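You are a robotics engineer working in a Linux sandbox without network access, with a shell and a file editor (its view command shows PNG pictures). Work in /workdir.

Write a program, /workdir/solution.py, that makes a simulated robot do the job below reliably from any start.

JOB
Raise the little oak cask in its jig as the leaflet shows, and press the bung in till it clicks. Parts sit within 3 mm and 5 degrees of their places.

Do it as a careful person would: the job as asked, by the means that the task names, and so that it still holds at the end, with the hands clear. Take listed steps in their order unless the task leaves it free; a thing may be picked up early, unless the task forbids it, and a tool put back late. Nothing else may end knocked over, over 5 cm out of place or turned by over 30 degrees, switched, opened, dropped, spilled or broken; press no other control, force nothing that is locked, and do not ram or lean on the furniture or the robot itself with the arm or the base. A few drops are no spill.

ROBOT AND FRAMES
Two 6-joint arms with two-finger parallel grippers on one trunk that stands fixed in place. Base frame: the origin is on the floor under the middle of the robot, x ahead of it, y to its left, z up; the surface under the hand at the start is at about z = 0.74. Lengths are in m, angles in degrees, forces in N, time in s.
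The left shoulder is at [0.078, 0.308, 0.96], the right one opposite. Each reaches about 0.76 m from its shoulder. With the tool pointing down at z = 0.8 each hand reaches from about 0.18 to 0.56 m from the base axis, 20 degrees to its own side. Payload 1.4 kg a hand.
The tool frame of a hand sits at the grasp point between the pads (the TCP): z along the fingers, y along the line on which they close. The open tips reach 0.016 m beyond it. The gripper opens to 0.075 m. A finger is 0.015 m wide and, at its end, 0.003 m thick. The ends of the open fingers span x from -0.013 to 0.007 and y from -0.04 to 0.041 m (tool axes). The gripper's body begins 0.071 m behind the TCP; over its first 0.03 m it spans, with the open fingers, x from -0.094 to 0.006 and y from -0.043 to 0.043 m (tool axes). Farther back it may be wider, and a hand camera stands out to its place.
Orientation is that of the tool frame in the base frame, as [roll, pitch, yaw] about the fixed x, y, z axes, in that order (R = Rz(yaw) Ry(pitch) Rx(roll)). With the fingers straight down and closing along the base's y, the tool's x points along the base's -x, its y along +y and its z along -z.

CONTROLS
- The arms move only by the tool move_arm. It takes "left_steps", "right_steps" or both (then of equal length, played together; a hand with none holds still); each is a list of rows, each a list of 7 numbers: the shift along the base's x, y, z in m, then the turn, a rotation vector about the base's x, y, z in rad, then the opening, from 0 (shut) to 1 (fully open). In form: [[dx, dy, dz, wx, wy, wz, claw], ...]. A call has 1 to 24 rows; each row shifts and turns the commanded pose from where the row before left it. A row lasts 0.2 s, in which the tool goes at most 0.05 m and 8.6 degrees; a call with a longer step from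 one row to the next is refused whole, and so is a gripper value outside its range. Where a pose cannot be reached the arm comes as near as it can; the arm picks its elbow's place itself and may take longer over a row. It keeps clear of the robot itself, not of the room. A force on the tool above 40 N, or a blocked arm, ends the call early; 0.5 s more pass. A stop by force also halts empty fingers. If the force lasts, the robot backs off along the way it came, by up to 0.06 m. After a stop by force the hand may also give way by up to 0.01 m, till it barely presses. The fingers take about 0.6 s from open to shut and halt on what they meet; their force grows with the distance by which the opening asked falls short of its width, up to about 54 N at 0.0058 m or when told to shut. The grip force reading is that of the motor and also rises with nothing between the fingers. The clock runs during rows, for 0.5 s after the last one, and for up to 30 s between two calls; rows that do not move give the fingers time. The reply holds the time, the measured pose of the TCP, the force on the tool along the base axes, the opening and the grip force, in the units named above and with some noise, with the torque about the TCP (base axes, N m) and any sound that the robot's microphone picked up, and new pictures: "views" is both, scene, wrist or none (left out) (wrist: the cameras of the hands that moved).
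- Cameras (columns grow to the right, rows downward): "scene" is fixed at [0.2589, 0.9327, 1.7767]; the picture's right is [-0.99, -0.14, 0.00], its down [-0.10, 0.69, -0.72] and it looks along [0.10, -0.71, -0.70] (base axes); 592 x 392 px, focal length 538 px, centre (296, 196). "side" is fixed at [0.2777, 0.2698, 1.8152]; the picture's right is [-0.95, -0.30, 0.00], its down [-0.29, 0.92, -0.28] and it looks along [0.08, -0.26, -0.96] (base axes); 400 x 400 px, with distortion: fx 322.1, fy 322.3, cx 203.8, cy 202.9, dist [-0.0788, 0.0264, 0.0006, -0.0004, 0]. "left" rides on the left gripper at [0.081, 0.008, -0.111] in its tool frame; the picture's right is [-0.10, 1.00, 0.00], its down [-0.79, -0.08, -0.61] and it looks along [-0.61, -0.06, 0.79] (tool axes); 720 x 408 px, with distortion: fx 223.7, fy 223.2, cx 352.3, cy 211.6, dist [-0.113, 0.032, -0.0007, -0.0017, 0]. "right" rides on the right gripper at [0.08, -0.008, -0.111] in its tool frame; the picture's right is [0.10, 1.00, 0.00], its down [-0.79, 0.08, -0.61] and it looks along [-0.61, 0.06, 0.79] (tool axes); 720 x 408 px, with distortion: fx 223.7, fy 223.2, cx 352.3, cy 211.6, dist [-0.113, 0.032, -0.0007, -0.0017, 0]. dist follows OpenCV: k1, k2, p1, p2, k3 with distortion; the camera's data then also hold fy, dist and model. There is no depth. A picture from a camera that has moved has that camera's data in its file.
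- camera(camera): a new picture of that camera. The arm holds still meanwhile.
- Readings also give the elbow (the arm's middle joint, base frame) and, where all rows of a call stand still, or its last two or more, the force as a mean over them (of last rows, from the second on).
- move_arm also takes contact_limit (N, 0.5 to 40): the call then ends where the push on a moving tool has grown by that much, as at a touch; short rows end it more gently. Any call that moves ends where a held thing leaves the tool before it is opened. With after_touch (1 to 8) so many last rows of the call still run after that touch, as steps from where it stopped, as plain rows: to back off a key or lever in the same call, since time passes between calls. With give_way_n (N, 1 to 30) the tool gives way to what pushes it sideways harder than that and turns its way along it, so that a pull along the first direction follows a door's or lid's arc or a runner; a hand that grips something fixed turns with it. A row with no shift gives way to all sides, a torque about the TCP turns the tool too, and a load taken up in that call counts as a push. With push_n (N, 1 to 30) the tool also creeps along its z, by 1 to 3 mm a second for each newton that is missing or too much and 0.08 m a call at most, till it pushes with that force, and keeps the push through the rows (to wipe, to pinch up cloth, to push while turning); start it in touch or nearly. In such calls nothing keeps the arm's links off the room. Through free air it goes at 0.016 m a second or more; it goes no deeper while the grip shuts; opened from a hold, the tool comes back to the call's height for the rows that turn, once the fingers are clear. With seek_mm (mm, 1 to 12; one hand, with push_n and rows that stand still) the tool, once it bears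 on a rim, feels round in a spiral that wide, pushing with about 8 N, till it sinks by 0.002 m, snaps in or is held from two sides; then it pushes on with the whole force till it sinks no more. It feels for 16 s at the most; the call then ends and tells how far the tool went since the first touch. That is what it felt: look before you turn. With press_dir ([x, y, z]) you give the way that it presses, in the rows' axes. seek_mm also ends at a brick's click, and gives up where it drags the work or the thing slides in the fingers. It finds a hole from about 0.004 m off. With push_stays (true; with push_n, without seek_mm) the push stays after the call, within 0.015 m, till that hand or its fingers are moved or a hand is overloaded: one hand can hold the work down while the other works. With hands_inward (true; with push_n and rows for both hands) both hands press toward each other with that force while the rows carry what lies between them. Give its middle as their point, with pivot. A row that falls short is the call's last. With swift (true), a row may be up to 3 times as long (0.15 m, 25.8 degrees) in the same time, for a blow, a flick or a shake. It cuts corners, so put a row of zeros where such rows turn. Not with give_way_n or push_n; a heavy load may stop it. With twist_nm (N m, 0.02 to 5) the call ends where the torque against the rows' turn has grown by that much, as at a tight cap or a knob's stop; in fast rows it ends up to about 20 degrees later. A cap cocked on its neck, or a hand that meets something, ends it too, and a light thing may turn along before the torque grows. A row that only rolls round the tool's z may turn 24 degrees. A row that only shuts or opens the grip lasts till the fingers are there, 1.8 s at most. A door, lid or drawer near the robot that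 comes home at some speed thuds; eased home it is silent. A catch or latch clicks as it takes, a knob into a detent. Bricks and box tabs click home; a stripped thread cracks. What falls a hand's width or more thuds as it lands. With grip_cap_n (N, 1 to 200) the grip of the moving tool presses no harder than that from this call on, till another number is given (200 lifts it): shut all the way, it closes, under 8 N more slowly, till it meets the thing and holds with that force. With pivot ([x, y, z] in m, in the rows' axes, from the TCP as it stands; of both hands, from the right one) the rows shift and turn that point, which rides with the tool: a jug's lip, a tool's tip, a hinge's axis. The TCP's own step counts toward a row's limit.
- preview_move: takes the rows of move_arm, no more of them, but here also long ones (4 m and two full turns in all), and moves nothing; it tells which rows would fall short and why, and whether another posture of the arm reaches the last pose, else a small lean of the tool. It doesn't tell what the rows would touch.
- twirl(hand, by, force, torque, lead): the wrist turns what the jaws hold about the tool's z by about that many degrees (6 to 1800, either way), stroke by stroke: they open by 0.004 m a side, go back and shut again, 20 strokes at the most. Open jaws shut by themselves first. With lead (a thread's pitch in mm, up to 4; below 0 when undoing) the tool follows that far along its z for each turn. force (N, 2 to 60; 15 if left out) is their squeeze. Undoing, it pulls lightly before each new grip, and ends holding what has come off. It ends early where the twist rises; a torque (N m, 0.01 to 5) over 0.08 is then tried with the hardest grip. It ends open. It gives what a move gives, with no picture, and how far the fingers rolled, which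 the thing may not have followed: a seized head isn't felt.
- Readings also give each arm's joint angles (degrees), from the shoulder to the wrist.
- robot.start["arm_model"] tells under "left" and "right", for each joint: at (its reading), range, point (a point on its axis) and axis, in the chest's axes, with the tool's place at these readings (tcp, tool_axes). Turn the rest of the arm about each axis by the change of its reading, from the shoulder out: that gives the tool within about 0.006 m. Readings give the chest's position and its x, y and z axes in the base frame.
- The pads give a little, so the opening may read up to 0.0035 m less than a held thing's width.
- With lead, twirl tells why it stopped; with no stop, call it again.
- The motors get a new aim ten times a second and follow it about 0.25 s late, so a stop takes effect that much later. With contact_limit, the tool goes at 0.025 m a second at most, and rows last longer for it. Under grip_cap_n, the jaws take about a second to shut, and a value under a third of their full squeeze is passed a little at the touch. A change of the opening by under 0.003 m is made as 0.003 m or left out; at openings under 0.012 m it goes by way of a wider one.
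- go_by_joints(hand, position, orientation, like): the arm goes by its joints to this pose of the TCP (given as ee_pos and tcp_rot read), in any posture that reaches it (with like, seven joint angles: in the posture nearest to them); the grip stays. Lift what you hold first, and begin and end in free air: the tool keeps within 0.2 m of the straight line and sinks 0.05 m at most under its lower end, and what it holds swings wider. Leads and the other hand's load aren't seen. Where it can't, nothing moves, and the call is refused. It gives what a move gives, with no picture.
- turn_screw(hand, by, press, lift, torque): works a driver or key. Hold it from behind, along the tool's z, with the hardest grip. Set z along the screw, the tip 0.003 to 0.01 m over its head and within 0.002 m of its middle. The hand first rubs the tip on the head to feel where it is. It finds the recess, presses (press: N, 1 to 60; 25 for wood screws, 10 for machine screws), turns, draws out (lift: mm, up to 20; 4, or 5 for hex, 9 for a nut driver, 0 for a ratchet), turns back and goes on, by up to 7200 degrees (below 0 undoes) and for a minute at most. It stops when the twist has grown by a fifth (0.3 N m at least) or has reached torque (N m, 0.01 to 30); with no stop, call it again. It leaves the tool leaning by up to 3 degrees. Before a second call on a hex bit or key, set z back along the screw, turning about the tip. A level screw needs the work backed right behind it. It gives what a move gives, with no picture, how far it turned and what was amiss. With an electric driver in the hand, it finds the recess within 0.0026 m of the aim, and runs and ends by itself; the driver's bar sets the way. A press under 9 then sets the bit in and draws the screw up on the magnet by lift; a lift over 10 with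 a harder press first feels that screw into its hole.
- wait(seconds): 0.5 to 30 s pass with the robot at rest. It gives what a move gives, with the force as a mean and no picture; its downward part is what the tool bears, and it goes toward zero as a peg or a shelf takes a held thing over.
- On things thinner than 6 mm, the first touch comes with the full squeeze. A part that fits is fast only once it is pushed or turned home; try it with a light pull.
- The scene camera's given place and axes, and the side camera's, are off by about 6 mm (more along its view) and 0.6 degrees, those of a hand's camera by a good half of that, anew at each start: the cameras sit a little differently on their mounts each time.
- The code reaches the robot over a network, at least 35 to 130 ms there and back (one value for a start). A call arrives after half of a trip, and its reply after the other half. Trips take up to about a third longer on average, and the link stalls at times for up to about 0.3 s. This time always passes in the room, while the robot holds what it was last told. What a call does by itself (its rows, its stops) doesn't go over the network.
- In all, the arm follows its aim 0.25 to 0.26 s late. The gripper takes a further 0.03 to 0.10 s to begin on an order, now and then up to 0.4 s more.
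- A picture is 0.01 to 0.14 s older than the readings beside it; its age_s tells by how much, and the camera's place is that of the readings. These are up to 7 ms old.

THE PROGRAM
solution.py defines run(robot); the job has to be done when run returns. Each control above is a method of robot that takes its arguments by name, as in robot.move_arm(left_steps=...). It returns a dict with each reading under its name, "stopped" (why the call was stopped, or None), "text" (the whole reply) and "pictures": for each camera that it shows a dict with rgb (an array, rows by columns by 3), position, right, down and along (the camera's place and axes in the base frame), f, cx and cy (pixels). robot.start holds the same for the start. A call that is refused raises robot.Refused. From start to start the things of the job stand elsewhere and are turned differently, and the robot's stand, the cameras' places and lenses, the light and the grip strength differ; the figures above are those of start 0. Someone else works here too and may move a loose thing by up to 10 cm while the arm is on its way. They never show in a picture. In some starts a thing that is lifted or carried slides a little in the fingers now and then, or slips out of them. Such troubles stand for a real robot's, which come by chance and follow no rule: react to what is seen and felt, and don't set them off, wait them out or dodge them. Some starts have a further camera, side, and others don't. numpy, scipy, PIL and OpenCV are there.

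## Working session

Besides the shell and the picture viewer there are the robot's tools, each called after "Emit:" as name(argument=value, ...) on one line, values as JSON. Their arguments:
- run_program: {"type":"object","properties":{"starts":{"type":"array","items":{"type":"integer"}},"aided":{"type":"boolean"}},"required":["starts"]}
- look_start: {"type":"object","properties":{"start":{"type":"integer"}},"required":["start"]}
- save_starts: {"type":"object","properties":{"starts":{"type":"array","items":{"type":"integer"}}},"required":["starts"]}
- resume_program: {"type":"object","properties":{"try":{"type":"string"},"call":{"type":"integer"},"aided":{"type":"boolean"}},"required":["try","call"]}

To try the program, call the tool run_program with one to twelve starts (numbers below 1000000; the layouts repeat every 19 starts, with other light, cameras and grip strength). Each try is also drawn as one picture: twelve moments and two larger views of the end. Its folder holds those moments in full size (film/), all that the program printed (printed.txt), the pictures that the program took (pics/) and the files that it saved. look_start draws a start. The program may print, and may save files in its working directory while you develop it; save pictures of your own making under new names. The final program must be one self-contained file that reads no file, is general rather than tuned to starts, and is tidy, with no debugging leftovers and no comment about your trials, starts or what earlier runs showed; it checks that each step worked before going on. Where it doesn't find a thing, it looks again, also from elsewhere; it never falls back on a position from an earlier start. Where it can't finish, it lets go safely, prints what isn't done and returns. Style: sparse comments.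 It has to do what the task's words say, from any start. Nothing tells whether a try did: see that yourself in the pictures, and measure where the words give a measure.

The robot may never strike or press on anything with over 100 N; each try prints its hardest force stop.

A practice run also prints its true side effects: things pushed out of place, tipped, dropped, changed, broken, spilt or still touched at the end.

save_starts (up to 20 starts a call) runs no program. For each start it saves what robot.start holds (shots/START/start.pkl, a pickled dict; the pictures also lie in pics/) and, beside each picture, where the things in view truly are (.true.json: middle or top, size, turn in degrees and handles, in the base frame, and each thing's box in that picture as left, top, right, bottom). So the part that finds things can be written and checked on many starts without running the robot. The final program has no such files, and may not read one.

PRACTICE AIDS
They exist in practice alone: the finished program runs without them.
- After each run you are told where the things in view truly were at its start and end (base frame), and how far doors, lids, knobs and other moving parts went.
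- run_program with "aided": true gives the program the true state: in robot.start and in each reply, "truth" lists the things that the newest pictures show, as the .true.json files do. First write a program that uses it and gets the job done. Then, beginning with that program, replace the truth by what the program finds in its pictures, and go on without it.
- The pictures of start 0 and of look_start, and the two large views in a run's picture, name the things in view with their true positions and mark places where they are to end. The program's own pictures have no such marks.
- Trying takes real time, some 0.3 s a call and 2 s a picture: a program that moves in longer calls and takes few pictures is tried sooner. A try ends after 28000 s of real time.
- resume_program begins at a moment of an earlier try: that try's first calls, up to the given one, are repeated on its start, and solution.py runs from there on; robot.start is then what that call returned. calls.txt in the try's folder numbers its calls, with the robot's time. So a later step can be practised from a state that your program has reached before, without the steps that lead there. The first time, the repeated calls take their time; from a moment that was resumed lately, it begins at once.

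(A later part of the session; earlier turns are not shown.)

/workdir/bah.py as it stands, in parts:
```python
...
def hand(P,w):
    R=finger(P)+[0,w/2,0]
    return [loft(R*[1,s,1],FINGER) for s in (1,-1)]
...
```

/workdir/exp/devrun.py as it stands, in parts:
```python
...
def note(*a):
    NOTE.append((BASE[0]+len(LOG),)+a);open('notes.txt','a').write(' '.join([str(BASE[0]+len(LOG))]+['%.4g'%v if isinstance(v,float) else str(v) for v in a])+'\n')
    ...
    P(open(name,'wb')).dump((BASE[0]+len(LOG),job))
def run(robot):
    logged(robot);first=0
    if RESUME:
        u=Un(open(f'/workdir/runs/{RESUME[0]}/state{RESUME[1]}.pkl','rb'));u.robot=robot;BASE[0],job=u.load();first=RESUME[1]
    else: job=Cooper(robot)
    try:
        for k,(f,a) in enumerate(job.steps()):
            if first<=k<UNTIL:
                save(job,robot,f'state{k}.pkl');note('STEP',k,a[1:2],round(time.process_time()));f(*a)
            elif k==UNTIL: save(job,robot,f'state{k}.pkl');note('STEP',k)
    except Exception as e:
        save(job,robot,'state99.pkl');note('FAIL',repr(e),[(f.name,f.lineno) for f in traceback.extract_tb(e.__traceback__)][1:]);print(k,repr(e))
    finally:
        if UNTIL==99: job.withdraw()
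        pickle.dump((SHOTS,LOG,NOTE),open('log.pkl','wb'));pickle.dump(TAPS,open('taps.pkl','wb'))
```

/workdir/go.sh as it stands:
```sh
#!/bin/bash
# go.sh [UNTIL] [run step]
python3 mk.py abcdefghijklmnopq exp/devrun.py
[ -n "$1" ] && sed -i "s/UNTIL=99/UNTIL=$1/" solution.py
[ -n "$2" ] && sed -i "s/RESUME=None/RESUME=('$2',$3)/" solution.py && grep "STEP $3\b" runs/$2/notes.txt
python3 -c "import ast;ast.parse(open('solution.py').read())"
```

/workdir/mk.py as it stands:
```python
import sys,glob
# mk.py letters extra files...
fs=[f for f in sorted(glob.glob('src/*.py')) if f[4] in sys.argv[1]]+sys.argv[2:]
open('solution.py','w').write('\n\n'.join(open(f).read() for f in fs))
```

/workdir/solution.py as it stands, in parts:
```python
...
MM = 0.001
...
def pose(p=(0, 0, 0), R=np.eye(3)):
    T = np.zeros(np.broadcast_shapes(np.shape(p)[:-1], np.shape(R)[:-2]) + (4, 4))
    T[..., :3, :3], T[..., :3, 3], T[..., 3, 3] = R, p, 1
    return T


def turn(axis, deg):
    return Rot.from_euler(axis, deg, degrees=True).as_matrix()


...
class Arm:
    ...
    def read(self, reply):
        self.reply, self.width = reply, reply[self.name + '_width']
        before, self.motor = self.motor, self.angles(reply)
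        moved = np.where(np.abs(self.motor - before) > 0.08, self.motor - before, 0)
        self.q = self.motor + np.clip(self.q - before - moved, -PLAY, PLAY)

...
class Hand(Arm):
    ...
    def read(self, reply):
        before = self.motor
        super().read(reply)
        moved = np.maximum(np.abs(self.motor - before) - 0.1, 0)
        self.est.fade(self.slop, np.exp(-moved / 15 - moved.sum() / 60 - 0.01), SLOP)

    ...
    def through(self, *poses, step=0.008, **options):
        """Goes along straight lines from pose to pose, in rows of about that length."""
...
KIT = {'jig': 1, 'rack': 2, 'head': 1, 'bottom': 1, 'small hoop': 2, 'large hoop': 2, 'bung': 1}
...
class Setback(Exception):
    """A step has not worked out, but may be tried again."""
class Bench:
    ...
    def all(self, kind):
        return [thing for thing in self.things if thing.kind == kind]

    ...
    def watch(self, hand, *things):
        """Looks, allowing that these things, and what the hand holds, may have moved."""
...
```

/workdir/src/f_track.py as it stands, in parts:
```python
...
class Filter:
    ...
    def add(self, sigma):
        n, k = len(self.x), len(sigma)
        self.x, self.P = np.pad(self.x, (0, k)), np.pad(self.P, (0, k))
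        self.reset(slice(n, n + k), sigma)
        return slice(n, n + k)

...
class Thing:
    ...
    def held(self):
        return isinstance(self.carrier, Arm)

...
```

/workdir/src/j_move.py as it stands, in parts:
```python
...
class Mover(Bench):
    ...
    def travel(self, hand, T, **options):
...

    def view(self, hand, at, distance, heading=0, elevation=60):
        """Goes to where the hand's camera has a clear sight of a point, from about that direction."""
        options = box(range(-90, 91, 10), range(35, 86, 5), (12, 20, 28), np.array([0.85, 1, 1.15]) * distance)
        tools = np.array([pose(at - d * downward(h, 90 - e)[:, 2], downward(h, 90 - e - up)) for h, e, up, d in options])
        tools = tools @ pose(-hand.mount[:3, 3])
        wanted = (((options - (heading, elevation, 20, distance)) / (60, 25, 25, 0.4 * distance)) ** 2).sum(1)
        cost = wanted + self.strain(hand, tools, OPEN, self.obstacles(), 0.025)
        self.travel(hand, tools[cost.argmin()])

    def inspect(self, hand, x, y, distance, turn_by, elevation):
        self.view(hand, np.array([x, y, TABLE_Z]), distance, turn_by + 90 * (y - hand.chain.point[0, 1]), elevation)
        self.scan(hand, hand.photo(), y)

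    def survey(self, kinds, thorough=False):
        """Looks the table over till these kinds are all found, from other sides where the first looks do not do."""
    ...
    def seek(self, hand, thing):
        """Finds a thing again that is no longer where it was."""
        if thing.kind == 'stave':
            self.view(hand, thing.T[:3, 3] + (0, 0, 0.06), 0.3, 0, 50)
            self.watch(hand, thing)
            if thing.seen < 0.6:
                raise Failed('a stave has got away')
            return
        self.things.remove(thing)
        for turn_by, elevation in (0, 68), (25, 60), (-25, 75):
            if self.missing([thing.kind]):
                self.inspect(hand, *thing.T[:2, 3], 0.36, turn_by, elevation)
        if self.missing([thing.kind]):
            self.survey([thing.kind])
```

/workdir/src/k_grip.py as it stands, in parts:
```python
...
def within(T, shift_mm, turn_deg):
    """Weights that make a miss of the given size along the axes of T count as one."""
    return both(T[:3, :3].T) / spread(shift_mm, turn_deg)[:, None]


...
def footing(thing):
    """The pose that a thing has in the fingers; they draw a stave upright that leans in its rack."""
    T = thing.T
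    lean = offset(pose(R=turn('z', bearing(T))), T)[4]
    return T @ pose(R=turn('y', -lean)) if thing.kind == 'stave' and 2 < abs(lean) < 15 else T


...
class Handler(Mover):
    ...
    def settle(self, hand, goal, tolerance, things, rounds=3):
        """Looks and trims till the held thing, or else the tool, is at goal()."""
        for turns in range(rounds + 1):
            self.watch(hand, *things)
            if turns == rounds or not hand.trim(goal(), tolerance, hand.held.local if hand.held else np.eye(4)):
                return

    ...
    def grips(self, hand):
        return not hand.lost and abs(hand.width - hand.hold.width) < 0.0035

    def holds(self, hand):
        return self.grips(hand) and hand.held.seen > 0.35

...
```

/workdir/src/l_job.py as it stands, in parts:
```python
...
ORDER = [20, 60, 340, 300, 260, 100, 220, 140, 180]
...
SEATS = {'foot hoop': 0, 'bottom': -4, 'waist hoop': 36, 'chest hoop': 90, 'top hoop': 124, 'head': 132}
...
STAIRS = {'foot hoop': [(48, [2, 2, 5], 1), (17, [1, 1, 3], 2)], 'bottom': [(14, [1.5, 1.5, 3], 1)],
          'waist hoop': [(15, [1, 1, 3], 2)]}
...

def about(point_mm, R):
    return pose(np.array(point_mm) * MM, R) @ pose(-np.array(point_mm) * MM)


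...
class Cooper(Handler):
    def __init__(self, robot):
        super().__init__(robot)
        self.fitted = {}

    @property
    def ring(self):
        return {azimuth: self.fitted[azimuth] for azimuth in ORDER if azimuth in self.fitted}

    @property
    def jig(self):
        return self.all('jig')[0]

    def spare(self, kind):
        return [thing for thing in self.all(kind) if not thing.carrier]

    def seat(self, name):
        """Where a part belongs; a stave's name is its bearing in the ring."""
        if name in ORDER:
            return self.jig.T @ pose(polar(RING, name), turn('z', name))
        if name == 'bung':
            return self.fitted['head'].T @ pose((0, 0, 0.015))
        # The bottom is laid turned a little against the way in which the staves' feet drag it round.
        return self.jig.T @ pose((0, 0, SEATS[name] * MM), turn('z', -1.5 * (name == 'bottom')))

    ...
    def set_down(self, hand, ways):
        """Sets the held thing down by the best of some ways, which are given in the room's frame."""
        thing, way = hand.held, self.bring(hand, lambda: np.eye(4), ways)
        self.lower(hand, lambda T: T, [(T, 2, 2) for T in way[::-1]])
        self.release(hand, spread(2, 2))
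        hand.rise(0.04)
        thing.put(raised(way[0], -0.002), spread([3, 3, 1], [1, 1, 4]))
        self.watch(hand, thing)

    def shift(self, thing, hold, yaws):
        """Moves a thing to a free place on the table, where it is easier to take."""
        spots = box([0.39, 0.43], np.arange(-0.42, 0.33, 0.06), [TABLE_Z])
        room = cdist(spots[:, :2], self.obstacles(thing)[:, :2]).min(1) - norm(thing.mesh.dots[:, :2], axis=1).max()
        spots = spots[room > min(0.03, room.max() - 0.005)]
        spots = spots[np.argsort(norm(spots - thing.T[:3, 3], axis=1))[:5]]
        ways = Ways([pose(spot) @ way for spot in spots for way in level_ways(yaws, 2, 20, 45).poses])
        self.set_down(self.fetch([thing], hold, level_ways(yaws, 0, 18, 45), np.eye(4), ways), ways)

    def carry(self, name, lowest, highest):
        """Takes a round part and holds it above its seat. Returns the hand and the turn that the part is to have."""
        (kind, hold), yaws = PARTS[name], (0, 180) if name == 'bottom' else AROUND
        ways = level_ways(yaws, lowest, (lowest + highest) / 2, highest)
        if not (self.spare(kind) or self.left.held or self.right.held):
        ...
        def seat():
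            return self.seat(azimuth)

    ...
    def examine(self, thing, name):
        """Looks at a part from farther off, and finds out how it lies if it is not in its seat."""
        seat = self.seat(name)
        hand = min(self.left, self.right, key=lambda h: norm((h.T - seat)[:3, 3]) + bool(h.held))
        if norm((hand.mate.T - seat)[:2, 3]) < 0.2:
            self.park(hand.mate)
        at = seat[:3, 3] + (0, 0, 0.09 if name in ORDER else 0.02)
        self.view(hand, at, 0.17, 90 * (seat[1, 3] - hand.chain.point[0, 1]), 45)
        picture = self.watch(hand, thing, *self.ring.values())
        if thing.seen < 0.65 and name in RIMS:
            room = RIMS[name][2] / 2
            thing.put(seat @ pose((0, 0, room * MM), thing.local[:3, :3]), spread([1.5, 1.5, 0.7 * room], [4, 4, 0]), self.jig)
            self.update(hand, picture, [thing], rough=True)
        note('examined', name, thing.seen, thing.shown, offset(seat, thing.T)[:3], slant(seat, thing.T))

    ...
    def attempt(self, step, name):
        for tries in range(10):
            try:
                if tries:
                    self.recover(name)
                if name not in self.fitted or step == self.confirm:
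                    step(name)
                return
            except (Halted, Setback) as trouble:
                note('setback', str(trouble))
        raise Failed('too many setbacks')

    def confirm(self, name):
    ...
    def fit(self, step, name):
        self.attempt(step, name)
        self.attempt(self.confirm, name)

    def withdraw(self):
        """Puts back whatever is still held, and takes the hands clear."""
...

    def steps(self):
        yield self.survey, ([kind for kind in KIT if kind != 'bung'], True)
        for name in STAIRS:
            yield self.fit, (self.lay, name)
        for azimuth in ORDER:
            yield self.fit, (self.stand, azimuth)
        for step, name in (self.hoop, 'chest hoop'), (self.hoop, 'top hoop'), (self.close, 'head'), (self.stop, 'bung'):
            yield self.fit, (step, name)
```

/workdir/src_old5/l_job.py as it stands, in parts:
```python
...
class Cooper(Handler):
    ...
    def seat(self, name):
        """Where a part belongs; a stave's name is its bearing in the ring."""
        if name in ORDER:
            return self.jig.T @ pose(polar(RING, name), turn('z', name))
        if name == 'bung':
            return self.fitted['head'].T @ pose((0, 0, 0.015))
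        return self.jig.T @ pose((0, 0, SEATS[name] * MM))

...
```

```bash
cd /workdir && python3 - <<'E'
import re
def sub(f,a,b,n=1):
    s=open(f).read();assert s.count(a)>=1,(f,a);assert n==0 or s.count(a)==n,(f,a,s.count(a));open(f,'w').write(s.replace(a,b))
sub('src/f_track.py','''    @property
    def frame(self):''','''    @property
    def hidden(self):
        return self.shown < 10

    @property
    def frame(self):''')
sub('src/j_move.py','''    def view(self, hand, at, distance, heading=0, elevation=60):
        """Goes to where the hand's camera has a clear sight of a point, from about that direction."""
''','''    def view(self, hand, at, distance, elevation, turn_by=0):
        """Goes to where the hand's camera has a clear sight of a point, from about that direction."""
        heading = turn_by + 90 * (at[1] - hand.chain.point[0, 1])
''')
sub('src/j_move.py','distance, turn_by + 90 * (y - hand.chain.point[0, 1]), elevation)','distance, elevation, turn_by)')
sub('src/j_move.py','(0, 0, 0.06), 0.3, 0, 50)','(0, 0, 0.06), 0.3, 50)')
sub('src/l_job.py','self.view(hand, at, 0.17, 90 * (seat[1, 3] - hand.chain.point[0, 1]), 45)','self.view(hand, at, 0.17, 45)')
sub('src/k_grip.py','''        self.watch(hand, thing)
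        for T, tolerance, rounds in (way[1], [4, 4, 6], 1), (way[0], [1.8, 1.8, hold.leeway], 3):
            if thing.seen < 0.4:
                hand.through(footing(thing) @ way[2] @ grip)
                self.seek(hand, thing)
                raise Setback('it has been moved')
            hand.through(footing(thing) @ T @ grip)
            self.settle(hand, lambda: footing(thing) @ T @ grip, within(thing.T, tolerance, 2.5), [thing], rounds)
''','''        self.watch(hand, thing)
        if thing.hidden:
            self.view(hand, thing.T[:3, 3], 0.2, 85)
            self.watch(hand, thing)
            self.travel(hand, footing(thing) @ way[2] @ grip)
        there = thing.seen > 0.4
        for T, tolerance, rounds in (way[1], [4, 4, 6], 1), (way[0], [1.8, 1.8, hold.leeway], 3):
            if not there:
                hand.through(footing(thing) @ way[2] @ grip)
                self.seek(hand, thing)
                raise Setback('it has been moved')
            hand.through(footing(thing) @ T @ grip)
            self.settle(hand, lambda: footing(thing) @ T @ grip, within(thing.T, tolerance, 2.5), [thing], rounds)
            there = thing.seen > 0.4 or thing.hidden
''')
sub('src/k_grip.py','return self.grips(hand) and hand.held.seen > 0.35','return self.grips(hand) and (hand.held.seen > 0.35 or hand.held.hidden)')
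sub('src/l_job.py','''        # The bottom is laid turned a little against the way in which the staves' feet drag it round.
        return self.jig.T @ pose((0, 0, SEATS[name] * MM), turn('z', -1.5 * (name == 'bottom')))''','''        return self.jig.T @ pose((0, 0, SEATS[name] * MM))''')
s=open('src/l_job.py').read()
i=s.index('    def steps(self):')
s=s[:i]+'''    def take_stock(self, _):
        self.survey([kind for kind in KIT if kind != 'bung'], thorough=True)


STEPS = ([(Cooper.lay, name) for name in STAIRS] + [(Cooper.stand, azimuth) for azimuth in ORDER] +
         [(Cooper.hoop, 'chest hoop'), (Cooper.hoop, 'top hoop'), (Cooper.close, 'head'), (Cooper.stop, 'bung')])
'''
s=s.replace('''                if name not in self.fitted or step == self.confirm:
                    step(name)''','''                if name not in self.fitted or step is Cooper.confirm:
                    step(self, name)''').replace("self.attempt(self.confirm, name)","self.attempt(Cooper.confirm, name)")
open('src/l_job.py','w').write(s)
open('src/z_run.py','w').write('''def run(robot):
    job, left = Cooper(robot), list(STEPS)
    try:
        job.attempt(Cooper.take_stock, 'kit')
        while left:
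            job.fit(*left[0])
            del left[0]
        print('The cask is raised, and the bung is home.')
    except Exception as trouble:
        names = [f'stave {ORDER.index(name) + 1}' if name in ORDER else name for _, name in left]
        print(f'Stopped: {trouble}. Not done: {", ".join(names)}.')
    job.withdraw()
''')
sub('exp/devrun.py','enumerate(job.steps()):',"enumerate([(job.attempt,(Cooper.take_stock,'kit'))]+[(job.fit,s) for s in STEPS]):")
open('final.py','w').write('''# builds the final solution.py: no notes
import ast,glob,sys
src='\\n\\n'.join(open(f).read() for f in sorted(glob.glob('src/*.py')))
lines=src.split('\\n');drop=set()
def dev(n):
    return isinstance(n,ast.Expr) and isinstance(n.value,ast.Call) and ast.unparse(n.value.func) in('note','self.leans') or isinstance(n,ast.FunctionDef) and n.name=='leans'
for node in ast.walk(ast.parse(src)):
    for field in('body','orelse'):
        b=getattr(node,field,None)
        if isinstance(b,list):
            for n in b:
                if dev(n): drop|=set(range(n.lineno-1,n.end_lineno+isinstance(n,ast.FunctionDef)))
            if b and all(map(dev,b)):
                assert field=='orelse',b[0].lineno
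                drop.add(b[0].lineno-2)
out='\\n'.join(l for i,l in enumerate(lines) if i not in drop)
ast.parse(out);assert 'note(' not in out
open(sys.argv[1] if sys.argv[1:] else 'solution.py','w').write(out)
print(len(out.split('\\n')),'lines; longest',max(map(len,out.split('\\n'))))
''')
E
python3 final.py /tmp/f.py; awk 'length>120' /tmp/f.py | wc -l;  grep -n "steps()" *.py exp/*.py | head; ./go.sh
```

```text
0
solution.py:1918:        for k,(f,a) in enumerate(job.steps()):
t7.py:16:    for f,a in list(b.steps())[1:-1]:
Traceback (most recent call last):
  File "/workdir/final.py", line 14, in <module>
    assert field=='orelse',b[0].lineno
           ^^^^^^^^^^^^^^^
AssertionError: 1690
awk: fatal: cannot open file `/tmp/f.py' for reading: No such file or directory
```

```bash
cd /workdir && sed -i "s/if b and all(map(dev,b)):/if b and all(map(dev,b)) and not dev(node):/" final.py && python3 final.py /tmp/f.py; awk 'length>120' /tmp/f.py | wc -l; ./go.sh; grep -n "steps()" solution.py; tail -22 solution.py | head -12
```

```text
0
    if not hasattr(sys.modules.get(__name__),'Cooper'): sys.modules[__name__]=types.SimpleNamespace(**globals())
    class P(pickle.Pickler):
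        def persistent_id(s,o):
            if o is robot: return 'robot'
            if o is job.left.reply or o is job.right.reply: return 'reply'
            if isinstance(o,Mesh): return next((k for k,m in MESH.items() if m is o),None)
    P(open(name,'wb')).dump((BASE[0]+len(LOG),job))
def run(robot):
    logged(robot);first=0
    if RESUME:
        u=Un(open(f'/workdir/runs/{RESUME[0]}/state{RESUME[1]}.pkl','rb'));u.robot=robot;BASE[0],job=u.load();first=RESUME[1]
    else: job=Cooper(robot)Traceback (most recent call last):
  File "/workdir/final.py", line 14, in <module>
    assert field=='orelse',b[0].lineno
           ^^^^^^^^^^^^^^^
AssertionError: 1848
awk: fatal: cannot open file `/tmp/f.py' for reading: No such file or directory
```

```bash
cd /workdir && python3 - <<'E'
def sub(f,a,b,n=1):
    s=open(f).read();assert s.count(a)>=1,(f,a);assert n==0 or s.count(a)==n,(f,a,s.count(a));open(f,'w').write(s.replace(a,b))
sub('src/l_job.py',"""                note('setback', str(trouble))
""","""                note('setback', str(trouble))
                print(f'Setback with the {label(name)}: {trouble}.')
""")
sub('src/l_job.py','''def about(point_mm, R):''','''def label(name):
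    return f'stave at {name} degrees' if name in ORDER else name


def about(point_mm, R):''')
sub('src/z_run.py','''        names = [f'stave {ORDER.index(name) + 1}' if name in ORDER else name for _, name in left]
        print(f'Stopped: {trouble}. Not done: {", ".join(names)}.')''','''        print(f'Stopped: {trouble}. Not done: {", ".join(label(name) for _, name in left)}.')''')
E
python3 final.py /tmp/f.py; awk 'length>120' /tmp/f.py | wc -l; ./go.sh; grep -n "steps()" solution.py
```

```text
1875 lines; longest 137
13
```

Emit:
run_program(starts=[36,29,30,22,27,31,32,33,55,48,49,45], aided=true)

```text
start 36: the program ran to its end; ended at 1358 s after 752 calls; force stops 0; side effects: none; picture: runs/030_start36/film.png
truly, at the start (base frame, m): small hoop middle [0.415, 0.154, 0.748], turned -79.0 degrees; large hoop middle [0.38, -0.252, 0.747], turned -83.0 degrees; large hoop middle [0.405, 0.315, 0.747], turned -106.0 degrees; small hoop middle [0.404, -0.429, 0.748], turned -98.0 degrees; cask bottom middle [0.373, 0.03, 0.757], turned -89.0 degrees; oak stave middle [0.508, 0.092, 0.818], turned -90.0 degrees; oak stave middle [0.508, 0.148, 0.818], turned -90.0 degrees; oak stave middle [0.508, 0.204, 0.818], turned -90.0 degrees; oak stave middle [0.508, 0.26, 0.818], turned -90.0 degrees; oak stave middle [0.508, 0.316, 0.818], turned -90.0 degrees; oak stave middle [0.508, -0.192, 0.818], turned -90.0 degrees; oak stave middle [0.508, -0.248, 0.818], turned -90.0 degrees; oak stave middle [0.508, -0.304, 0.818], turned -90.0 degrees; oak stave middle [0.508, -0.36, 0.818], turned -90.0 degrees; cask head middle [0.423, -0.107, 0.754], turned -81.0 degrees; bung middle [0.554, -0.337, 0.754], turned -82.0 degrees
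truly, at the end (base frame, m): small hoop middle [0.541, -0.05, 0.764], turned -78.0 degrees; large hoop middle [0.541, -0.05, 0.853], turned -84.0 degrees; large hoop middle [0.541, -0.05, 0.799], turned -156.0 degrees; small hoop middle [0.541, -0.05, 0.888], turned -47.0 degrees; cask bottom middle [0.542, -0.05, 0.769], turned -88.0 degrees; oak stave middle [0.49, -0.048, 0.826], turned -93.0 degrees; oak stave middle [0.533, -0.1, 0.826], turned -9.0 degrees; oak stave middle [0.503, -0.084, 0.826], turned -49.0 degrees; oak stave middle [0.568, -0.007, 0.826], turned 149.0 degrees; oak stave middle [0.59, -0.034, 0.826], turned 109.0 degrees; oak stave middle [0.534, 0.0, 0.826], turned -172.0 degrees; oak stave middle [0.503, -0.016, 0.826], turned -132.0 degrees; oak stave middle [0.567, -0.094, 0.826], turned 30.0 degrees; oak stave middle [0.589, -0.068, 0.826], turned 69.0 degrees; cask head middle [0.541, -0.05, 0.903], turned -82.0 degrees; bung middle [0.541, -0.05, 0.917], turned -50.0 degrees

start 29: the program ran to its end; ended at 1435 s after 827 calls; force stops 0; side effects: none; picture: runs/030_start29/film.png
truly, at the start (base frame, m): small hoop middle [0.386, 0.148, 0.748], turned -88.0 degrees; large hoop middle [0.378, -0.252, 0.747], turned -90.0 degrees; large hoop middle [0.406, 0.324, 0.747], turned -78.0 degrees; small hoop middle [0.402, -0.388, 0.748], turned -89.0 degrees; cask bottom middle [0.418, 0.031, 0.757], turned -90.0 degrees; oak stave middle [0.508, 0.092, 0.818], turned -90.0 degrees; oak stave middle [0.508, 0.148, 0.818], turned -90.0 degrees; oak stave middle [0.508, 0.204, 0.818], turned -90.0 degrees; oak stave middle [0.508, 0.26, 0.818], turned -90.0 degrees; oak stave middle [0.508, 0.316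, 0.818], turned -90.0 degrees; oak stave middle [0.508, -0.192, 0.818], turned -90.0 degrees; oak stave middle [0.508, -0.248, 0.818], turned -90.0 degrees; oak stave middle [0.508, -0.304, 0.818], turned -90.0 degrees; oak stave middle [0.508, -0.36, 0.818], turned -90.0 degrees; cask head middle [0.377, -0.104, 0.754], turned -84.0 degrees; bung middle [0.521, -0.416, 0.754], turned -96.0 degrees
truly, at the end (base frame, m): small hoop middle [0.542, -0.05, 0.764], turned -79.0 degrees; large hoop middle [0.541, -0.05, 0.853], turned -80.0 degrees; large hoop middle [0.542, -0.05, 0.799], turned -140.0 degrees; small hoop middle [0.542, -0.05, 0.888], turned -52.0 degrees; cask bottom middle [0.541, -0.05, 0.77], turned -92.0 degrees; oak stave middle [0.491, -0.048, 0.826], turned -93.0 degrees; oak stave middle [0.503, -0.083, 0.826], turned -50.0 degrees; oak stave middle [0.533, -0.1, 0.826], turned -9.0 degrees; oak stave middle [0.568, -0.007, 0.826], turned 149.0 degrees; oak stave middle [0.59, -0.034, 0.826], turned 109.0 degrees; oak stave middle [0.535, 0.0, 0.826], turned -171.0 degrees; oak stave middle [0.504, -0.016, 0.826], turned -132.0 degrees; oak stave middle [0.567, -0.094, 0.826], turned 30.0 degrees; oak stave middle [0.589, -0.068, 0.826], turned 69.0 degrees; cask head middle [0.541, -0.05, 0.903], turned -88.0 degrees; bung middle [0.541, -0.05, 0.917], turned 3.0 degrees

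start 30: the program ran to its end; ended at 1458 s after 849 calls; force stops 0; side effects: none; picture: runs/030_start30/film.png
truly, at the start (base frame, m): small hoop middle [0.369, 0.142, 0.748], turned -88.0 degrees; large hoop middle [0.41, -0.251, 0.747], turned -97.0 degrees; large hoop middle [0.397, 0.298, 0.747], turned -88.0 degrees; small hoop middle [0.409, -0.425, 0.748], turned -109.0 degrees; cask bottom middle [0.429, 0.014, 0.757], turned -99.0 degrees; oak stave middle [0.508, 0.092, 0.818], turned -90.0 degrees; oak stave middle [0.508, 0.148, 0.818], turned -90.0 degrees; oak stave middle [0.508, 0.204, 0.818], turned -90.0 degrees; oak stave middle [0.508, 0.26, 0.818], turned -90.0 degrees; oak stave middle [0.508, 0.316, 0.818], turned -90.0 degrees; oak stave middle [0.508, -0.192, 0.818], turned -90.0 degrees; oak stave middle [0.508, -0.248, 0.818], turned -90.0 degrees; oak stave middle [0.508, -0.304, 0.818], turned -90.0 degrees; oak stave middle [0.508, -0.36, 0.818], turned -90.0 degrees; cask head middle [0.391, -0.11, 0.754], turned -93.0 degrees; bung middle [0.563, -0.369, 0.754], turned -70.0 degrees
truly, at the end (base frame, m): small hoop middle [0.541, -0.049, 0.764], turned -79.0 degrees; large hoop middle [0.541, -0.05, 0.853], turned -79.0 degrees; large hoop middle [0.541, -0.05, 0.799], turned -152.0 degrees; small hoop middle [0.541, -0.05, 0.888], turned -68.0 degrees; cask bottom middle [0.542, -0.05, 0.769], turned -95.0 degrees; oak stave middle [0.49, -0.046, 0.826], turned -94.0 degrees; oak stave middle [0.501, -0.082, 0.826], turned -51.0 degrees; oak stave middle [0.533, -0.099, 0.826], turned -11.0 degrees; oak stave middle [0.568, -0.006, 0.826], turned 148.0 degrees; oak stave middle [0.59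, -0.034, 0.826], turned 108.0 degrees; oak stave middle [0.504, -0.014, 0.826], turned -133.0 degrees; oak stave middle [0.535, 0.001, 0.826], turned -173.0 degrees; oak stave middle [0.566, -0.094, 0.826], turned 29.0 degrees; oak stave middle [0.589, -0.068, 0.826], turned 69.0 degrees; cask head middle [0.543, -0.049, 0.903], turned -89.0 degrees; bung middle [0.543, -0.049, 0.917], turned -40.0 degrees
Setback with the waist hoop: stopped in row 7 (left hand): the held thing left the tool; the commanded pose is now the measured one.
Setback with the chest hoop: it has been moved.

start 22: the program ran to its end; ended at 1317 s after 773 calls; force stops 0; side effects: none; picture: runs/030_start22/film.png
truly, at the start (base frame, m): small hoop middle [0.41, 0.145, 0.748], turned -92.0 degrees; large hoop middle [0.382, -0.25, 0.747], turned -89.0 degrees; large hoop middle [0.421, 0.335, 0.747], turned -93.0 degrees; small hoop middle [0.382, -0.393, 0.748], turned -103.0 degrees; cask bottom middle [0.402, 0.03, 0.757], turned -89.0 degrees; oak stave middle [0.508, 0.092, 0.818], turned -90.0 degrees; oak stave middle [0.508, 0.148, 0.818], turned -90.0 degrees; oak stave middle [0.508, 0.204, 0.818], turned -90.0 degrees; oak stave middle [0.508, 0.26, 0.818], turned -90.0 degrees; oak stave middle [0.508, 0.316, 0.818], turned -90.0 degrees; oak stave middle [0.508, -0.192, 0.818], turned -90.0 degrees; oak stave middle [0.508, -0.248, 0.818], turned -90.0 degrees; oak stave middle [0.508, -0.304, 0.818], turned -90.0 degrees; oak stave middle [0.508, -0.36, 0.818], turned -90.0 degrees; cask head middle [0.401, -0.101, 0.754], turned -94.0 degrees; bung middle [0.591, -0.471, 0.754], turned -57.0 degrees
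truly, at the end (base frame, m): small hoop middle [0.541, -0.049, 0.764], turned -81.0 degrees; large hoop middle [0.541, -0.05, 0.853], turned -69.0 degrees; large hoop middle [0.541, -0.049, 0.799], turned -148.0 degrees; small hoop middle [0.541, -0.049, 0.888], turned -64.0 degrees; cask bottom middle [0.542, -0.05, 0.769], turned -93.0 degrees; oak stave middle [0.491, -0.046, 0.826], turned -93.0 degrees; oak stave middle [0.502, -0.082, 0.826], turned -50.0 degrees; oak stave middle [0.533, -0.099, 0.826], turned -10.0 degrees; oak stave middle [0.568, -0.006, 0.826], turned 148.0 degrees; oak stave middle [0.59, -0.033, 0.826], turned 109.0 degrees; oak stave middle [0.534, 0.001, 0.826], turned -172.0 degrees; oak stave middle [0.504, -0.014, 0.826], turned -132.0 degrees; oak stave middle [0.567, -0.093, 0.826], turned 30.0 degrees; oak stave middle [0.589, -0.067, 0.826], turned 69.0 degrees; cask head middle [0.541, -0.048, 0.903], turned -98.0 degrees; bung middle [0.541, -0.048, 0.917], turned -17.0 degrees

start 27: the program ran to its end; ended at 1425 s after 849 calls; force stops 0; side effects: none; picture: runs/030_start27/film.png
truly, at the start (base frame, m): small hoop middle [0.398, 0.167, 0.748], turned -97.0 degrees; large hoop middle [0.394, -0.239, 0.747], turned -94.0 degrees; large hoop middle [0.395, 0.339, 0.747], turned -96.0 degrees; small hoop middle [0.404, -0.379, 0.748], turned -89.0 degrees; cask bottom middle [0.436, 0.021, 0.757], turned -85.0 degrees; oak stave middle [0.508, 0.092, 0.818], turned -90.0 degrees; oak stave middle [0.508, 0.148, 0.818], turned -90.0 degrees; oak stave middle [0.508, 0.204, 0.818], turned -90.0 degrees; oak stave middle [0.508, 0.26, 0.818], turned -90.0 degrees; oak stave middle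 [0.508, 0.316, 0.818], turned -90.0 degrees; oak stave middle [0.508, -0.192, 0.818], turned -90.0 degrees; oak stave middle [0.508, -0.248, 0.818], turned -90.0 degrees; oak stave middle [0.508, -0.304, 0.818], turned -90.0 degrees; oak stave middle [0.508, -0.36, 0.818], turned -90.0 degrees; cask head middle [0.396, -0.101, 0.754], turned -82.0 degrees; bung middle [0.521, -0.479, 0.754], turned -76.0 degrees
truly, at the end (base frame, m): small hoop middle [0.541, -0.05, 0.764], turned -96.0 degrees; large hoop middle [0.541, -0.05, 0.853], turned -72.0 degrees; large hoop middle [0.541, -0.05, 0.799], turned -160.0 degrees; small hoop middle [0.541, -0.049, 0.888], turned -55.0 degrees; cask bottom middle [0.542, -0.05, 0.769], turned -90.0 degrees; oak stave middle [0.568, -0.006, 0.826], turned 149.0 degrees; oak stave middle [0.491, -0.047, 0.826], turned -92.0 degrees; oak stave middle [0.534, -0.1, 0.826], turned -9.0 degrees; oak stave middle [0.504, -0.083, 0.826], turned -49.0 degrees; oak stave middle [0.589, -0.032, 0.826], turned 110.0 degrees; oak stave middle [0.534, 0.001, 0.826], turned -171.0 degrees; oak stave middle [0.503, -0.015, 0.826], turned -132.0 degrees; oak stave middle [0.568, -0.094, 0.826], turned 31.0 degrees; oak stave middle [0.59, -0.067, 0.826], turned 70.0 degrees; cask head middle [0.542, -0.049, 0.902], turned -80.0 degrees; bung middle [0.542, -0.049, 0.917], turned -36.0 degrees
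Setback with the stave at 100 degrees: stopped in row 6 (right hand): the held thing left the tool; the commanded pose is now the measured one.

start 31: the program ran to its end; ended at 396 s after 206 calls; force stops 0; side effects: none; picture: runs/030_start31/film.png
truly, at the start (base frame, m): small hoop middle [0.426, 0.154, 0.748], turned -91.0 degrees; large hoop middle [0.395, -0.259, 0.747], turned -88.0 degrees; large hoop middle [0.385, 0.292, 0.747], turned -100.0 degrees; small hoop middle [0.383, -0.414, 0.748], turned -79.0 degrees; cask bottom middle [0.409, 0.015, 0.757], turned -67.0 degrees; oak stave middle [0.508, 0.092, 0.818], turned -90.0 degrees; oak stave middle [0.508, 0.148, 0.818], turned -90.0 degrees; oak stave middle [0.508, 0.204, 0.818], turned -90.0 degrees; oak stave middle [0.508, 0.26, 0.818], turned -90.0 degrees; oak stave middle [0.508, 0.316, 0.818], turned -90.0 degrees; oak stave middle [0.508, -0.192, 0.818], turned -90.0 degrees; oak stave middle [0.508, -0.248, 0.818], turned -90.0 degrees; oak stave middle [0.508, -0.304, 0.818], turned -90.0 degrees; oak stave middle [0.508, -0.36, 0.818], turned -90.0 degrees; cask head middle [0.383, -0.122, 0.754], turned -90.0 degrees; bung middle [0.595, -0.442, 0.754], turned -89.0 degrees
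truly, at the end (base frame, m): small hoop middle [0.54, -0.05, 0.764], turned -132.0 degrees; large hoop middle [0.395, -0.259, 0.747], turned -88.0 degrees; large hoop middle [0.542, -0.05, 0.799], turned -152.0 degrees; small hoop middle [0.383, -0.414, 0.748], turned -79.0 degrees; cask bottom middle [0.541, -0.05, 0.77], turned -90.0 degrees; oak stave middle [0.508, 0.092, 0.818], turned -90.0 degrees; oak stave middle [0.508, 0.148, 0.818], turned -90.0 degrees; oak stave middle [0.508, 0.204, 0.818], turned -90.0 degrees; oak stave middle [0.415, 0.263, 0.75], turned -101.0 degrees; oak stave middle [0.588, -0.034, 0.826], turned 111.0 degrees; oak stave middle [0.508, -0.192, 0.818], turned -90.0 degrees; oak stave middle [0.508, -0.248, 0.818], turned -90.0 degrees; oak stave middle [0.508, -0.304, 0.818], turned -90.0 degrees; oak stave middle [0.508, -0.36, 0.818], turned -90.0 degrees; cask head middle [0.383, -0.122, 0.754], turned -90.0 degrees; bung middle [0.595, -0.442, 0.754], turned -89.0 degrees
Setback with the stave at 60 degrees: stopped in row 6 (left hand): the held thing left the tool; the commanded pose is now the measured one.
5 Failed('a stave has got away')

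start 32: the program ran to its end; ended at 1285 s after 753 calls; force stops 0; side effects: none; picture: runs/030_start32/film.png
truly, at the start (base frame, m): small hoop middle [0.393, 0.171, 0.748], turned -95.0 degrees; large hoop middle [0.406, -0.252, 0.747], turned -97.0 degrees; large hoop middle [0.388, 0.315, 0.747], turned -79.0 degrees; small hoop middle [0.411, -0.451, 0.748], turned -111.0 degrees; cask bottom middle [0.424, 0.036, 0.757], turned -115.0 degrees; oak stave middle [0.508, 0.092, 0.818], turned -90.0 degrees; oak stave middle [0.508, 0.148, 0.818], turned -90.0 degrees; oak stave middle [0.508, 0.204, 0.818], turned -90.0 degrees; oak stave middle [0.508, 0.26, 0.818], turned -90.0 degrees; oak stave middle [0.508, 0.316, 0.818], turned -90.0 degrees; oak stave middle [0.508, -0.192, 0.818], turned -90.0 degrees; oak stave middle [0.508, -0.248, 0.818], turned -90.0 degrees; oak stave middle [0.508, -0.304, 0.818], turned -90.0 degrees; oak stave middle [0.508, -0.36, 0.818], turned -90.0 degrees; cask head middle [0.378, -0.108, 0.754], turned -84.0 degrees; bung middle [0.541, -0.464, 0.754], turned -92.0 degrees
truly, at the end (base frame, m): small hoop middle [0.541, -0.05, 0.764], turned -137.0 degrees; large hoop middle [0.541, -0.05, 0.853], turned -79.0 degrees; large hoop middle [0.541, -0.05, 0.799], turned -136.0 degrees; small hoop middle [0.541, -0.05, 0.888], turned -73.0 degrees; cask bottom middle [0.542, -0.05, 0.769], turned -92.0 degrees; oak stave middle [0.502, -0.083, 0.826], turned -50.0 degrees; oak stave middle [0.534, -0.1, 0.826], turned -9.0 degrees; oak stave middle [0.492, -0.048, 0.826], turned -91.0 degrees; oak stave middle [0.568, -0.006, 0.826], turned 149.0 degrees; oak stave middle [0.589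, -0.033, 0.826], turned 110.0 degrees; oak stave middle [0.534, 0.001, 0.826], turned -171.0 degrees; oak stave middle [0.504, -0.016, 0.826], turned -131.0 degrees; oak stave middle [0.567, -0.093, 0.826], turned 31.0 degrees; oak stave middle [0.59, -0.067, 0.826], turned 70.0 degrees; cask head middle [0.542, -0.05, 0.903], turned -87.0 degrees; bung middle [0.542, -0.05, 0.917], turned -41.0 degrees
Setback with the top hoop: stopped in row 3 (right hand): the held thing left the tool; the commanded pose is now the measured one.

start 33: the program ran to its end; ended at 1441 s after 846 calls; force stops 0; side effects: none; picture: runs/030_start33/film.png
truly, at the start (base frame, m): small hoop middle [0.39, 0.143, 0.748], turned -78.0 degrees; large hoop middle [0.395, -0.261, 0.747], turned -94.0 degrees; large hoop middle [0.387, 0.342, 0.747], turned -92.0 degrees; small hoop middle [0.417, -0.431, 0.748], turned -101.0 degrees; cask bottom middle [0.383, 0.019, 0.757], turned -89.0 degrees; oak stave middle [0.508, 0.092, 0.818], turned -90.0 degrees; oak stave middle [0.508, 0.148, 0.818], turned -90.0 degrees; oak stave middle [0.508, 0.204, 0.818], turned -90.0 degrees; oak stave middle [0.508, 0.26, 0.818], turned -90.0 degrees; oak stave middle [0.508, 0.316, 0.818], turned -90.0 degrees; oak stave middle [0.508, -0.192, 0.818], turned -90.0 degrees; oak stave middle [0.508, -0.248, 0.818], turned -90.0 degrees; oak stave middle [0.508, -0.304, 0.818], turned -90.0 degrees; oak stave middle [0.508, -0.36, 0.818], turned -90.0 degrees; cask head middle [0.386, -0.094, 0.754], turned -91.0 degrees; bung middle [0.516, -0.446, 0.754], turned -115.0 degrees
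truly, at the end (base frame, m): small hoop middle [0.542, -0.05, 0.764], turned -65.0 degrees; large hoop middle [0.542, -0.05, 0.853], turned -65.0 degrees; large hoop middle [0.542, -0.05, 0.799], turned -152.0 degrees; small hoop middle [0.542, -0.05, 0.888], turned -54.0 degrees; cask bottom middle [0.542, -0.05, 0.769], turned -87.0 degrees; oak stave middle [0.491, -0.05, 0.826], turned -91.0 degrees; oak stave middle [0.504, -0.084, 0.826], turned -50.0 degrees; oak stave middle [0.534, -0.101, 0.826], turned -9.0 degrees; oak stave middle [0.568, -0.007, 0.826], turned 150.0 degrees; oak stave middle [0.59, -0.033, 0.826], turned 111.0 degrees; oak stave middle [0.503, -0.017, 0.826], turned -131.0 degrees; oak stave middle [0.534, 0.0, 0.826], turned -170.0 degrees; oak stave middle [0.567, -0.093, 0.826], turned 31.0 degrees; oak stave middle [0.59, -0.067, 0.826], turned 71.0 degrees; cask head middle [0.541, -0.05, 0.903], turned -93.0 degrees; bung middle [0.542, -0.05, 0.918], turned -69.0 degrees
Setback with the chest hoop: it has been moved.

start 55: the program ran to its end; ended at 1387 s after 778 calls; force stops 0; side effects: none; picture: runs/030_start55/film.png
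truly, at the start (base frame, m): small hoop middle [0.415, 0.154, 0.748], turned -79.0 degrees; large hoop middle [0.38, -0.252, 0.747], turned -83.0 degrees; large hoop middle [0.405, 0.315, 0.747], turned -106.0 degrees; small hoop middle [0.404, -0.429, 0.748], turned -98.0 degrees; cask bottom middle [0.373, 0.03, 0.757], turned -89.0 degrees; oak stave middle [0.508, 0.092, 0.818], turned -90.0 degrees; oak stave middle [0.508, 0.148, 0.818], turned -90.0 degrees; oak stave middle [0.508, 0.204, 0.818], turned -90.0 degrees; oak stave middle [0.508, 0.26, 0.818], turned -90.0 degrees; oak stave middle [0.508, 0.316, 0.818], turned -90.0 degrees; oak stave middle [0.508, -0.192, 0.818], turned -90.0 degrees; oak stave middle [0.508, -0.248, 0.818], turned -90.0 degrees; oak stave middle [0.508, -0.304, 0.818], turned -90.0 degrees; oak stave middle [0.508, -0.36, 0.818], turned -90.0 degrees; cask head middle [0.423, -0.107, 0.754], turned -81.0 degrees; bung middle [0.554, -0.337, 0.754], turned -82.0 degrees
truly, at the end (base frame, m): small hoop middle [0.541, -0.05, 0.764], turned -78.0 degrees; large hoop middle [0.541, -0.051, 0.853], turned -63.0 degrees; large hoop middle [0.541, -0.05, 0.799], turned -166.0 degrees; small hoop middle [0.541, -0.051, 0.888], turned -45.0 degrees; cask bottom middle [0.542, -0.05, 0.769], turned -91.0 degrees; oak stave middle [0.491, -0.049, 0.826], turned -91.0 degrees; oak stave middle [0.533, -0.1, 0.826], turned -10.0 degrees; oak stave middle [0.503, -0.083, 0.826], turned -50.0 degrees; oak stave middle [0.568, -0.007, 0.826], turned 149.0 degrees; oak stave middle [0.589, -0.034, 0.826], turned 109.0 degrees; oak stave middle [0.534, 0.0, 0.826], turned -171.0 degrees; oak stave middle [0.503, -0.017, 0.826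], turned -132.0 degrees; oak stave middle [0.566, -0.094, 0.826], turned 30.0 degrees; oak stave middle [0.589, -0.068, 0.826], turned 70.0 degrees; cask head middle [0.543, -0.049, 0.903], turned -83.0 degrees; bung middle [0.543, -0.049, 0.917], turned -51.0 degrees

start 48: the program ran to its end; ended at 1346 s after 777 calls; force stops 0; side effects: none; picture: runs/030_start48/film.png
truly, at the start (base frame, m): small hoop middle [0.386, 0.148, 0.748], turned -88.0 degrees; large hoop middle [0.378, -0.252, 0.747], turned -90.0 degrees; large hoop middle [0.406, 0.324, 0.747], turned -78.0 degrees; small hoop middle [0.402, -0.388, 0.748], turned -89.0 degrees; cask bottom middle [0.418, 0.031, 0.757], turned -90.0 degrees; oak stave middle [0.508, 0.092, 0.818], turned -90.0 degrees; oak stave middle [0.508, 0.148, 0.818], turned -90.0 degrees; oak stave middle [0.508, 0.204, 0.818], turned -90.0 degrees; oak stave middle [0.508, 0.26, 0.818], turned -90.0 degrees; oak stave middle [0.508, 0.316, 0.818], turned -90.0 degrees; oak stave middle [0.508, -0.192, 0.818], turned -90.0 degrees; oak stave middle [0.508, -0.248, 0.818], turned -90.0 degrees; oak stave middle [0.508, -0.304, 0.818], turned -90.0 degrees; oak stave middle [0.508, -0.36, 0.818], turned -90.0 degrees; cask head middle [0.377, -0.104, 0.754], turned -84.0 degrees; bung middle [0.521, -0.416, 0.754], turned -96.0 degrees
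truly, at the end (base frame, m): small hoop middle [0.541, -0.05, 0.764], turned -78.0 degrees; large hoop middle [0.541, -0.049, 0.853], turned -90.0 degrees; large hoop middle [0.541, -0.05, 0.799], turned -148.0 degrees; small hoop middle [0.541, -0.049, 0.888], turned -40.0 degrees; cask bottom middle [0.542, -0.05, 0.769], turned -93.0 degrees; oak stave middle [0.503, -0.083, 0.826], turned -49.0 degrees; oak stave middle [0.533, -0.1, 0.826], turned -9.0 degrees; oak stave middle [0.491, -0.046, 0.826], turned -93.0 degrees; oak stave middle [0.568, -0.006, 0.826], turned 148.0 degrees; oak stave middle [0.59, -0.033, 0.826], turned 109.0 degrees; oak stave middle [0.534, 0.001, 0.826], turned -172.0 degrees; oak stave middle [0.504, -0.014, 0.826], turned -133.0 degrees; oak stave middle [0.567, -0.094, 0.826], turned 30.0 degrees; oak stave middle [0.589, -0.067, 0.826], turned 69.0 degrees; cask head middle [0.542, -0.049, 0.903], turned -89.0 degrees; bung middle [0.542, -0.049, 0.917], turned 3.0 degrees
Setback with the stave at 260 degrees: stopped in row 8 (left hand): the held thing left the tool; the commanded pose is now the measured one.

start 49: the program ran to its end; ended at 1474 s after 851 calls; force stops 0; side effects: none; picture: runs/030_start49/film.png
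truly, at the start (base frame, m): small hoop middle [0.369, 0.142, 0.748], turned -88.0 degrees; large hoop middle [0.41, -0.251, 0.747], turned -97.0 degrees; large hoop middle [0.397, 0.298, 0.747], turned -88.0 degrees; small hoop middle [0.409, -0.425, 0.748], turned -109.0 degrees; cask bottom middle [0.429, 0.014, 0.757], turned -99.0 degrees; oak stave middle [0.508, 0.092, 0.818], turned -90.0 degrees; oak stave middle [0.508, 0.148, 0.818], turned -90.0 degrees; oak stave middle [0.508, 0.204, 0.818], turned -90.0 degrees; oak stave middle [0.508, 0.26, 0.818], turned -90.0 degrees; oak stave middle [0.508, 0.316, 0.818], turned -90.0 degrees; oak stave middle [0.508, -0.192, 0.818], turned -90.0 degrees; oak stave middle [0.508, -0.248, 0.818], turned -90.0 degrees; oak stave middle [0.508, -0.304, 0.818], turned -90.0 degrees; oak stave middle [0.508, -0.36, 0.818], turned -90.0 degrees; cask head middle [0.391, -0.11, 0.754], turned -93.0 degrees; bung middle [0.563, -0.369, 0.754], turned -70.0 degrees
truly, at the end (base frame, m): small hoop middle [0.541, -0.05, 0.764], turned -78.0 degrees; large hoop middle [0.542, -0.05, 0.853], turned -105.0 degrees; large hoop middle [0.542, -0.05, 0.799], turned -140.0 degrees; small hoop middle [0.542, -0.05, 0.888], turned -41.0 degrees; cask bottom middle [0.542, -0.05, 0.769], turned -87.0 degrees; oak stave middle [0.491, -0.048, 0.826], turned -92.0 degrees; oak stave middle [0.504, -0.083, 0.826], turned -50.0 degrees; oak stave middle [0.533, -0.1, 0.826], turned -10.0 degrees; oak stave middle [0.568, -0.007, 0.826], turned 149.0 degrees; oak stave middle [0.59, -0.033, 0.826], turned 109.0 degrees; oak stave middle [0.504, -0.016, 0.826], turned -132.0 degrees; oak stave middle [0.534, 0.0, 0.826],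 turned -171.0 degrees; oak stave middle [0.567, -0.094, 0.826], turned 30.0 degrees; oak stave middle [0.59, -0.067, 0.826], turned 69.0 degrees; cask head middle [0.542, -0.049, 0.903], turned -99.0 degrees; bung middle [0.542, -0.049, 0.917], turned -40.0 degrees
Setback with the top hoop: stopped in row 7 (right hand): the held thing left the tool; the commanded pose is now the measured one.
Setback with the top hoop: it has been moved.

start 45: the program ran to its end; ended at 1394 s after 841 calls; force stops 0; side effects: none; picture: runs/030_start45/film.png
truly, at the start (base frame, m): small hoop middle [0.416, 0.178, 0.748], turned -89.0 degrees; large hoop middle [0.373, -0.261, 0.747], turned -90.0 degrees; large hoop middle [0.395, 0.323, 0.747], turned -90.0 degrees; small hoop middle [0.385, -0.417, 0.748], turned -70.0 degrees; cask bottom middle [0.437, 0.06, 0.757], turned -94.0 degrees; oak stave middle [0.508, 0.092, 0.818], turned -90.0 degrees; oak stave middle [0.508, 0.148, 0.818], turned -90.0 degrees; oak stave middle [0.508, 0.204, 0.818], turned -90.0 degrees; oak stave middle [0.508, 0.26, 0.818], turned -90.0 degrees; oak stave middle [0.508, 0.316, 0.818], turned -90.0 degrees; oak stave middle [0.508, -0.192, 0.818], turned -90.0 degrees; oak stave middle [0.508, -0.248, 0.818], turned -90.0 degrees; oak stave middle [0.508, -0.304, 0.818], turned -90.0 degrees; oak stave middle [0.508, -0.36, 0.818], turned -90.0 degrees; cask head middle [0.424, -0.12, 0.754], turned -90.0 degrees; bung middle [0.523, -0.454, 0.754], turned -72.0 degrees
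truly, at the end (base frame, m): small hoop middle [0.541, -0.05, 0.764], turned -89.0 degrees; large hoop middle [0.541, -0.05, 0.853], turned -73.0 degrees; large hoop middle [0.541, -0.05, 0.799], turned -142.0 degrees; small hoop middle [0.541, -0.05, 0.888], turned -20.0 degrees; cask bottom middle [0.542, -0.05, 0.769], turned -90.0 degrees; oak stave middle [0.567, -0.006, 0.826], turned 149.0 degrees; oak stave middle [0.491, -0.049, 0.826], turned -91.0 degrees; oak stave middle [0.534, -0.101, 0.826], turned -8.0 degrees; oak stave middle [0.503, -0.084, 0.826], turned -48.0 degrees; oak stave middle [0.589, -0.033, 0.826], turned 110.0 degrees; oak stave middle [0.533, 0.001, 0.826], turned -171.0 degrees; oak stave middle [0.503, -0.016, 0.826], turned -131.0 degrees; oak stave middle [0.567, -0.094, 0.826], turned 31.0 degrees; oak stave middle [0.589, -0.067, 0.826], turned 70.0 degrees; cask head middle [0.541, -0.05, 0.903], turned -91.0 degrees; bung middle [0.541, -0.05, 0.918], turned -27.0 degrees
```

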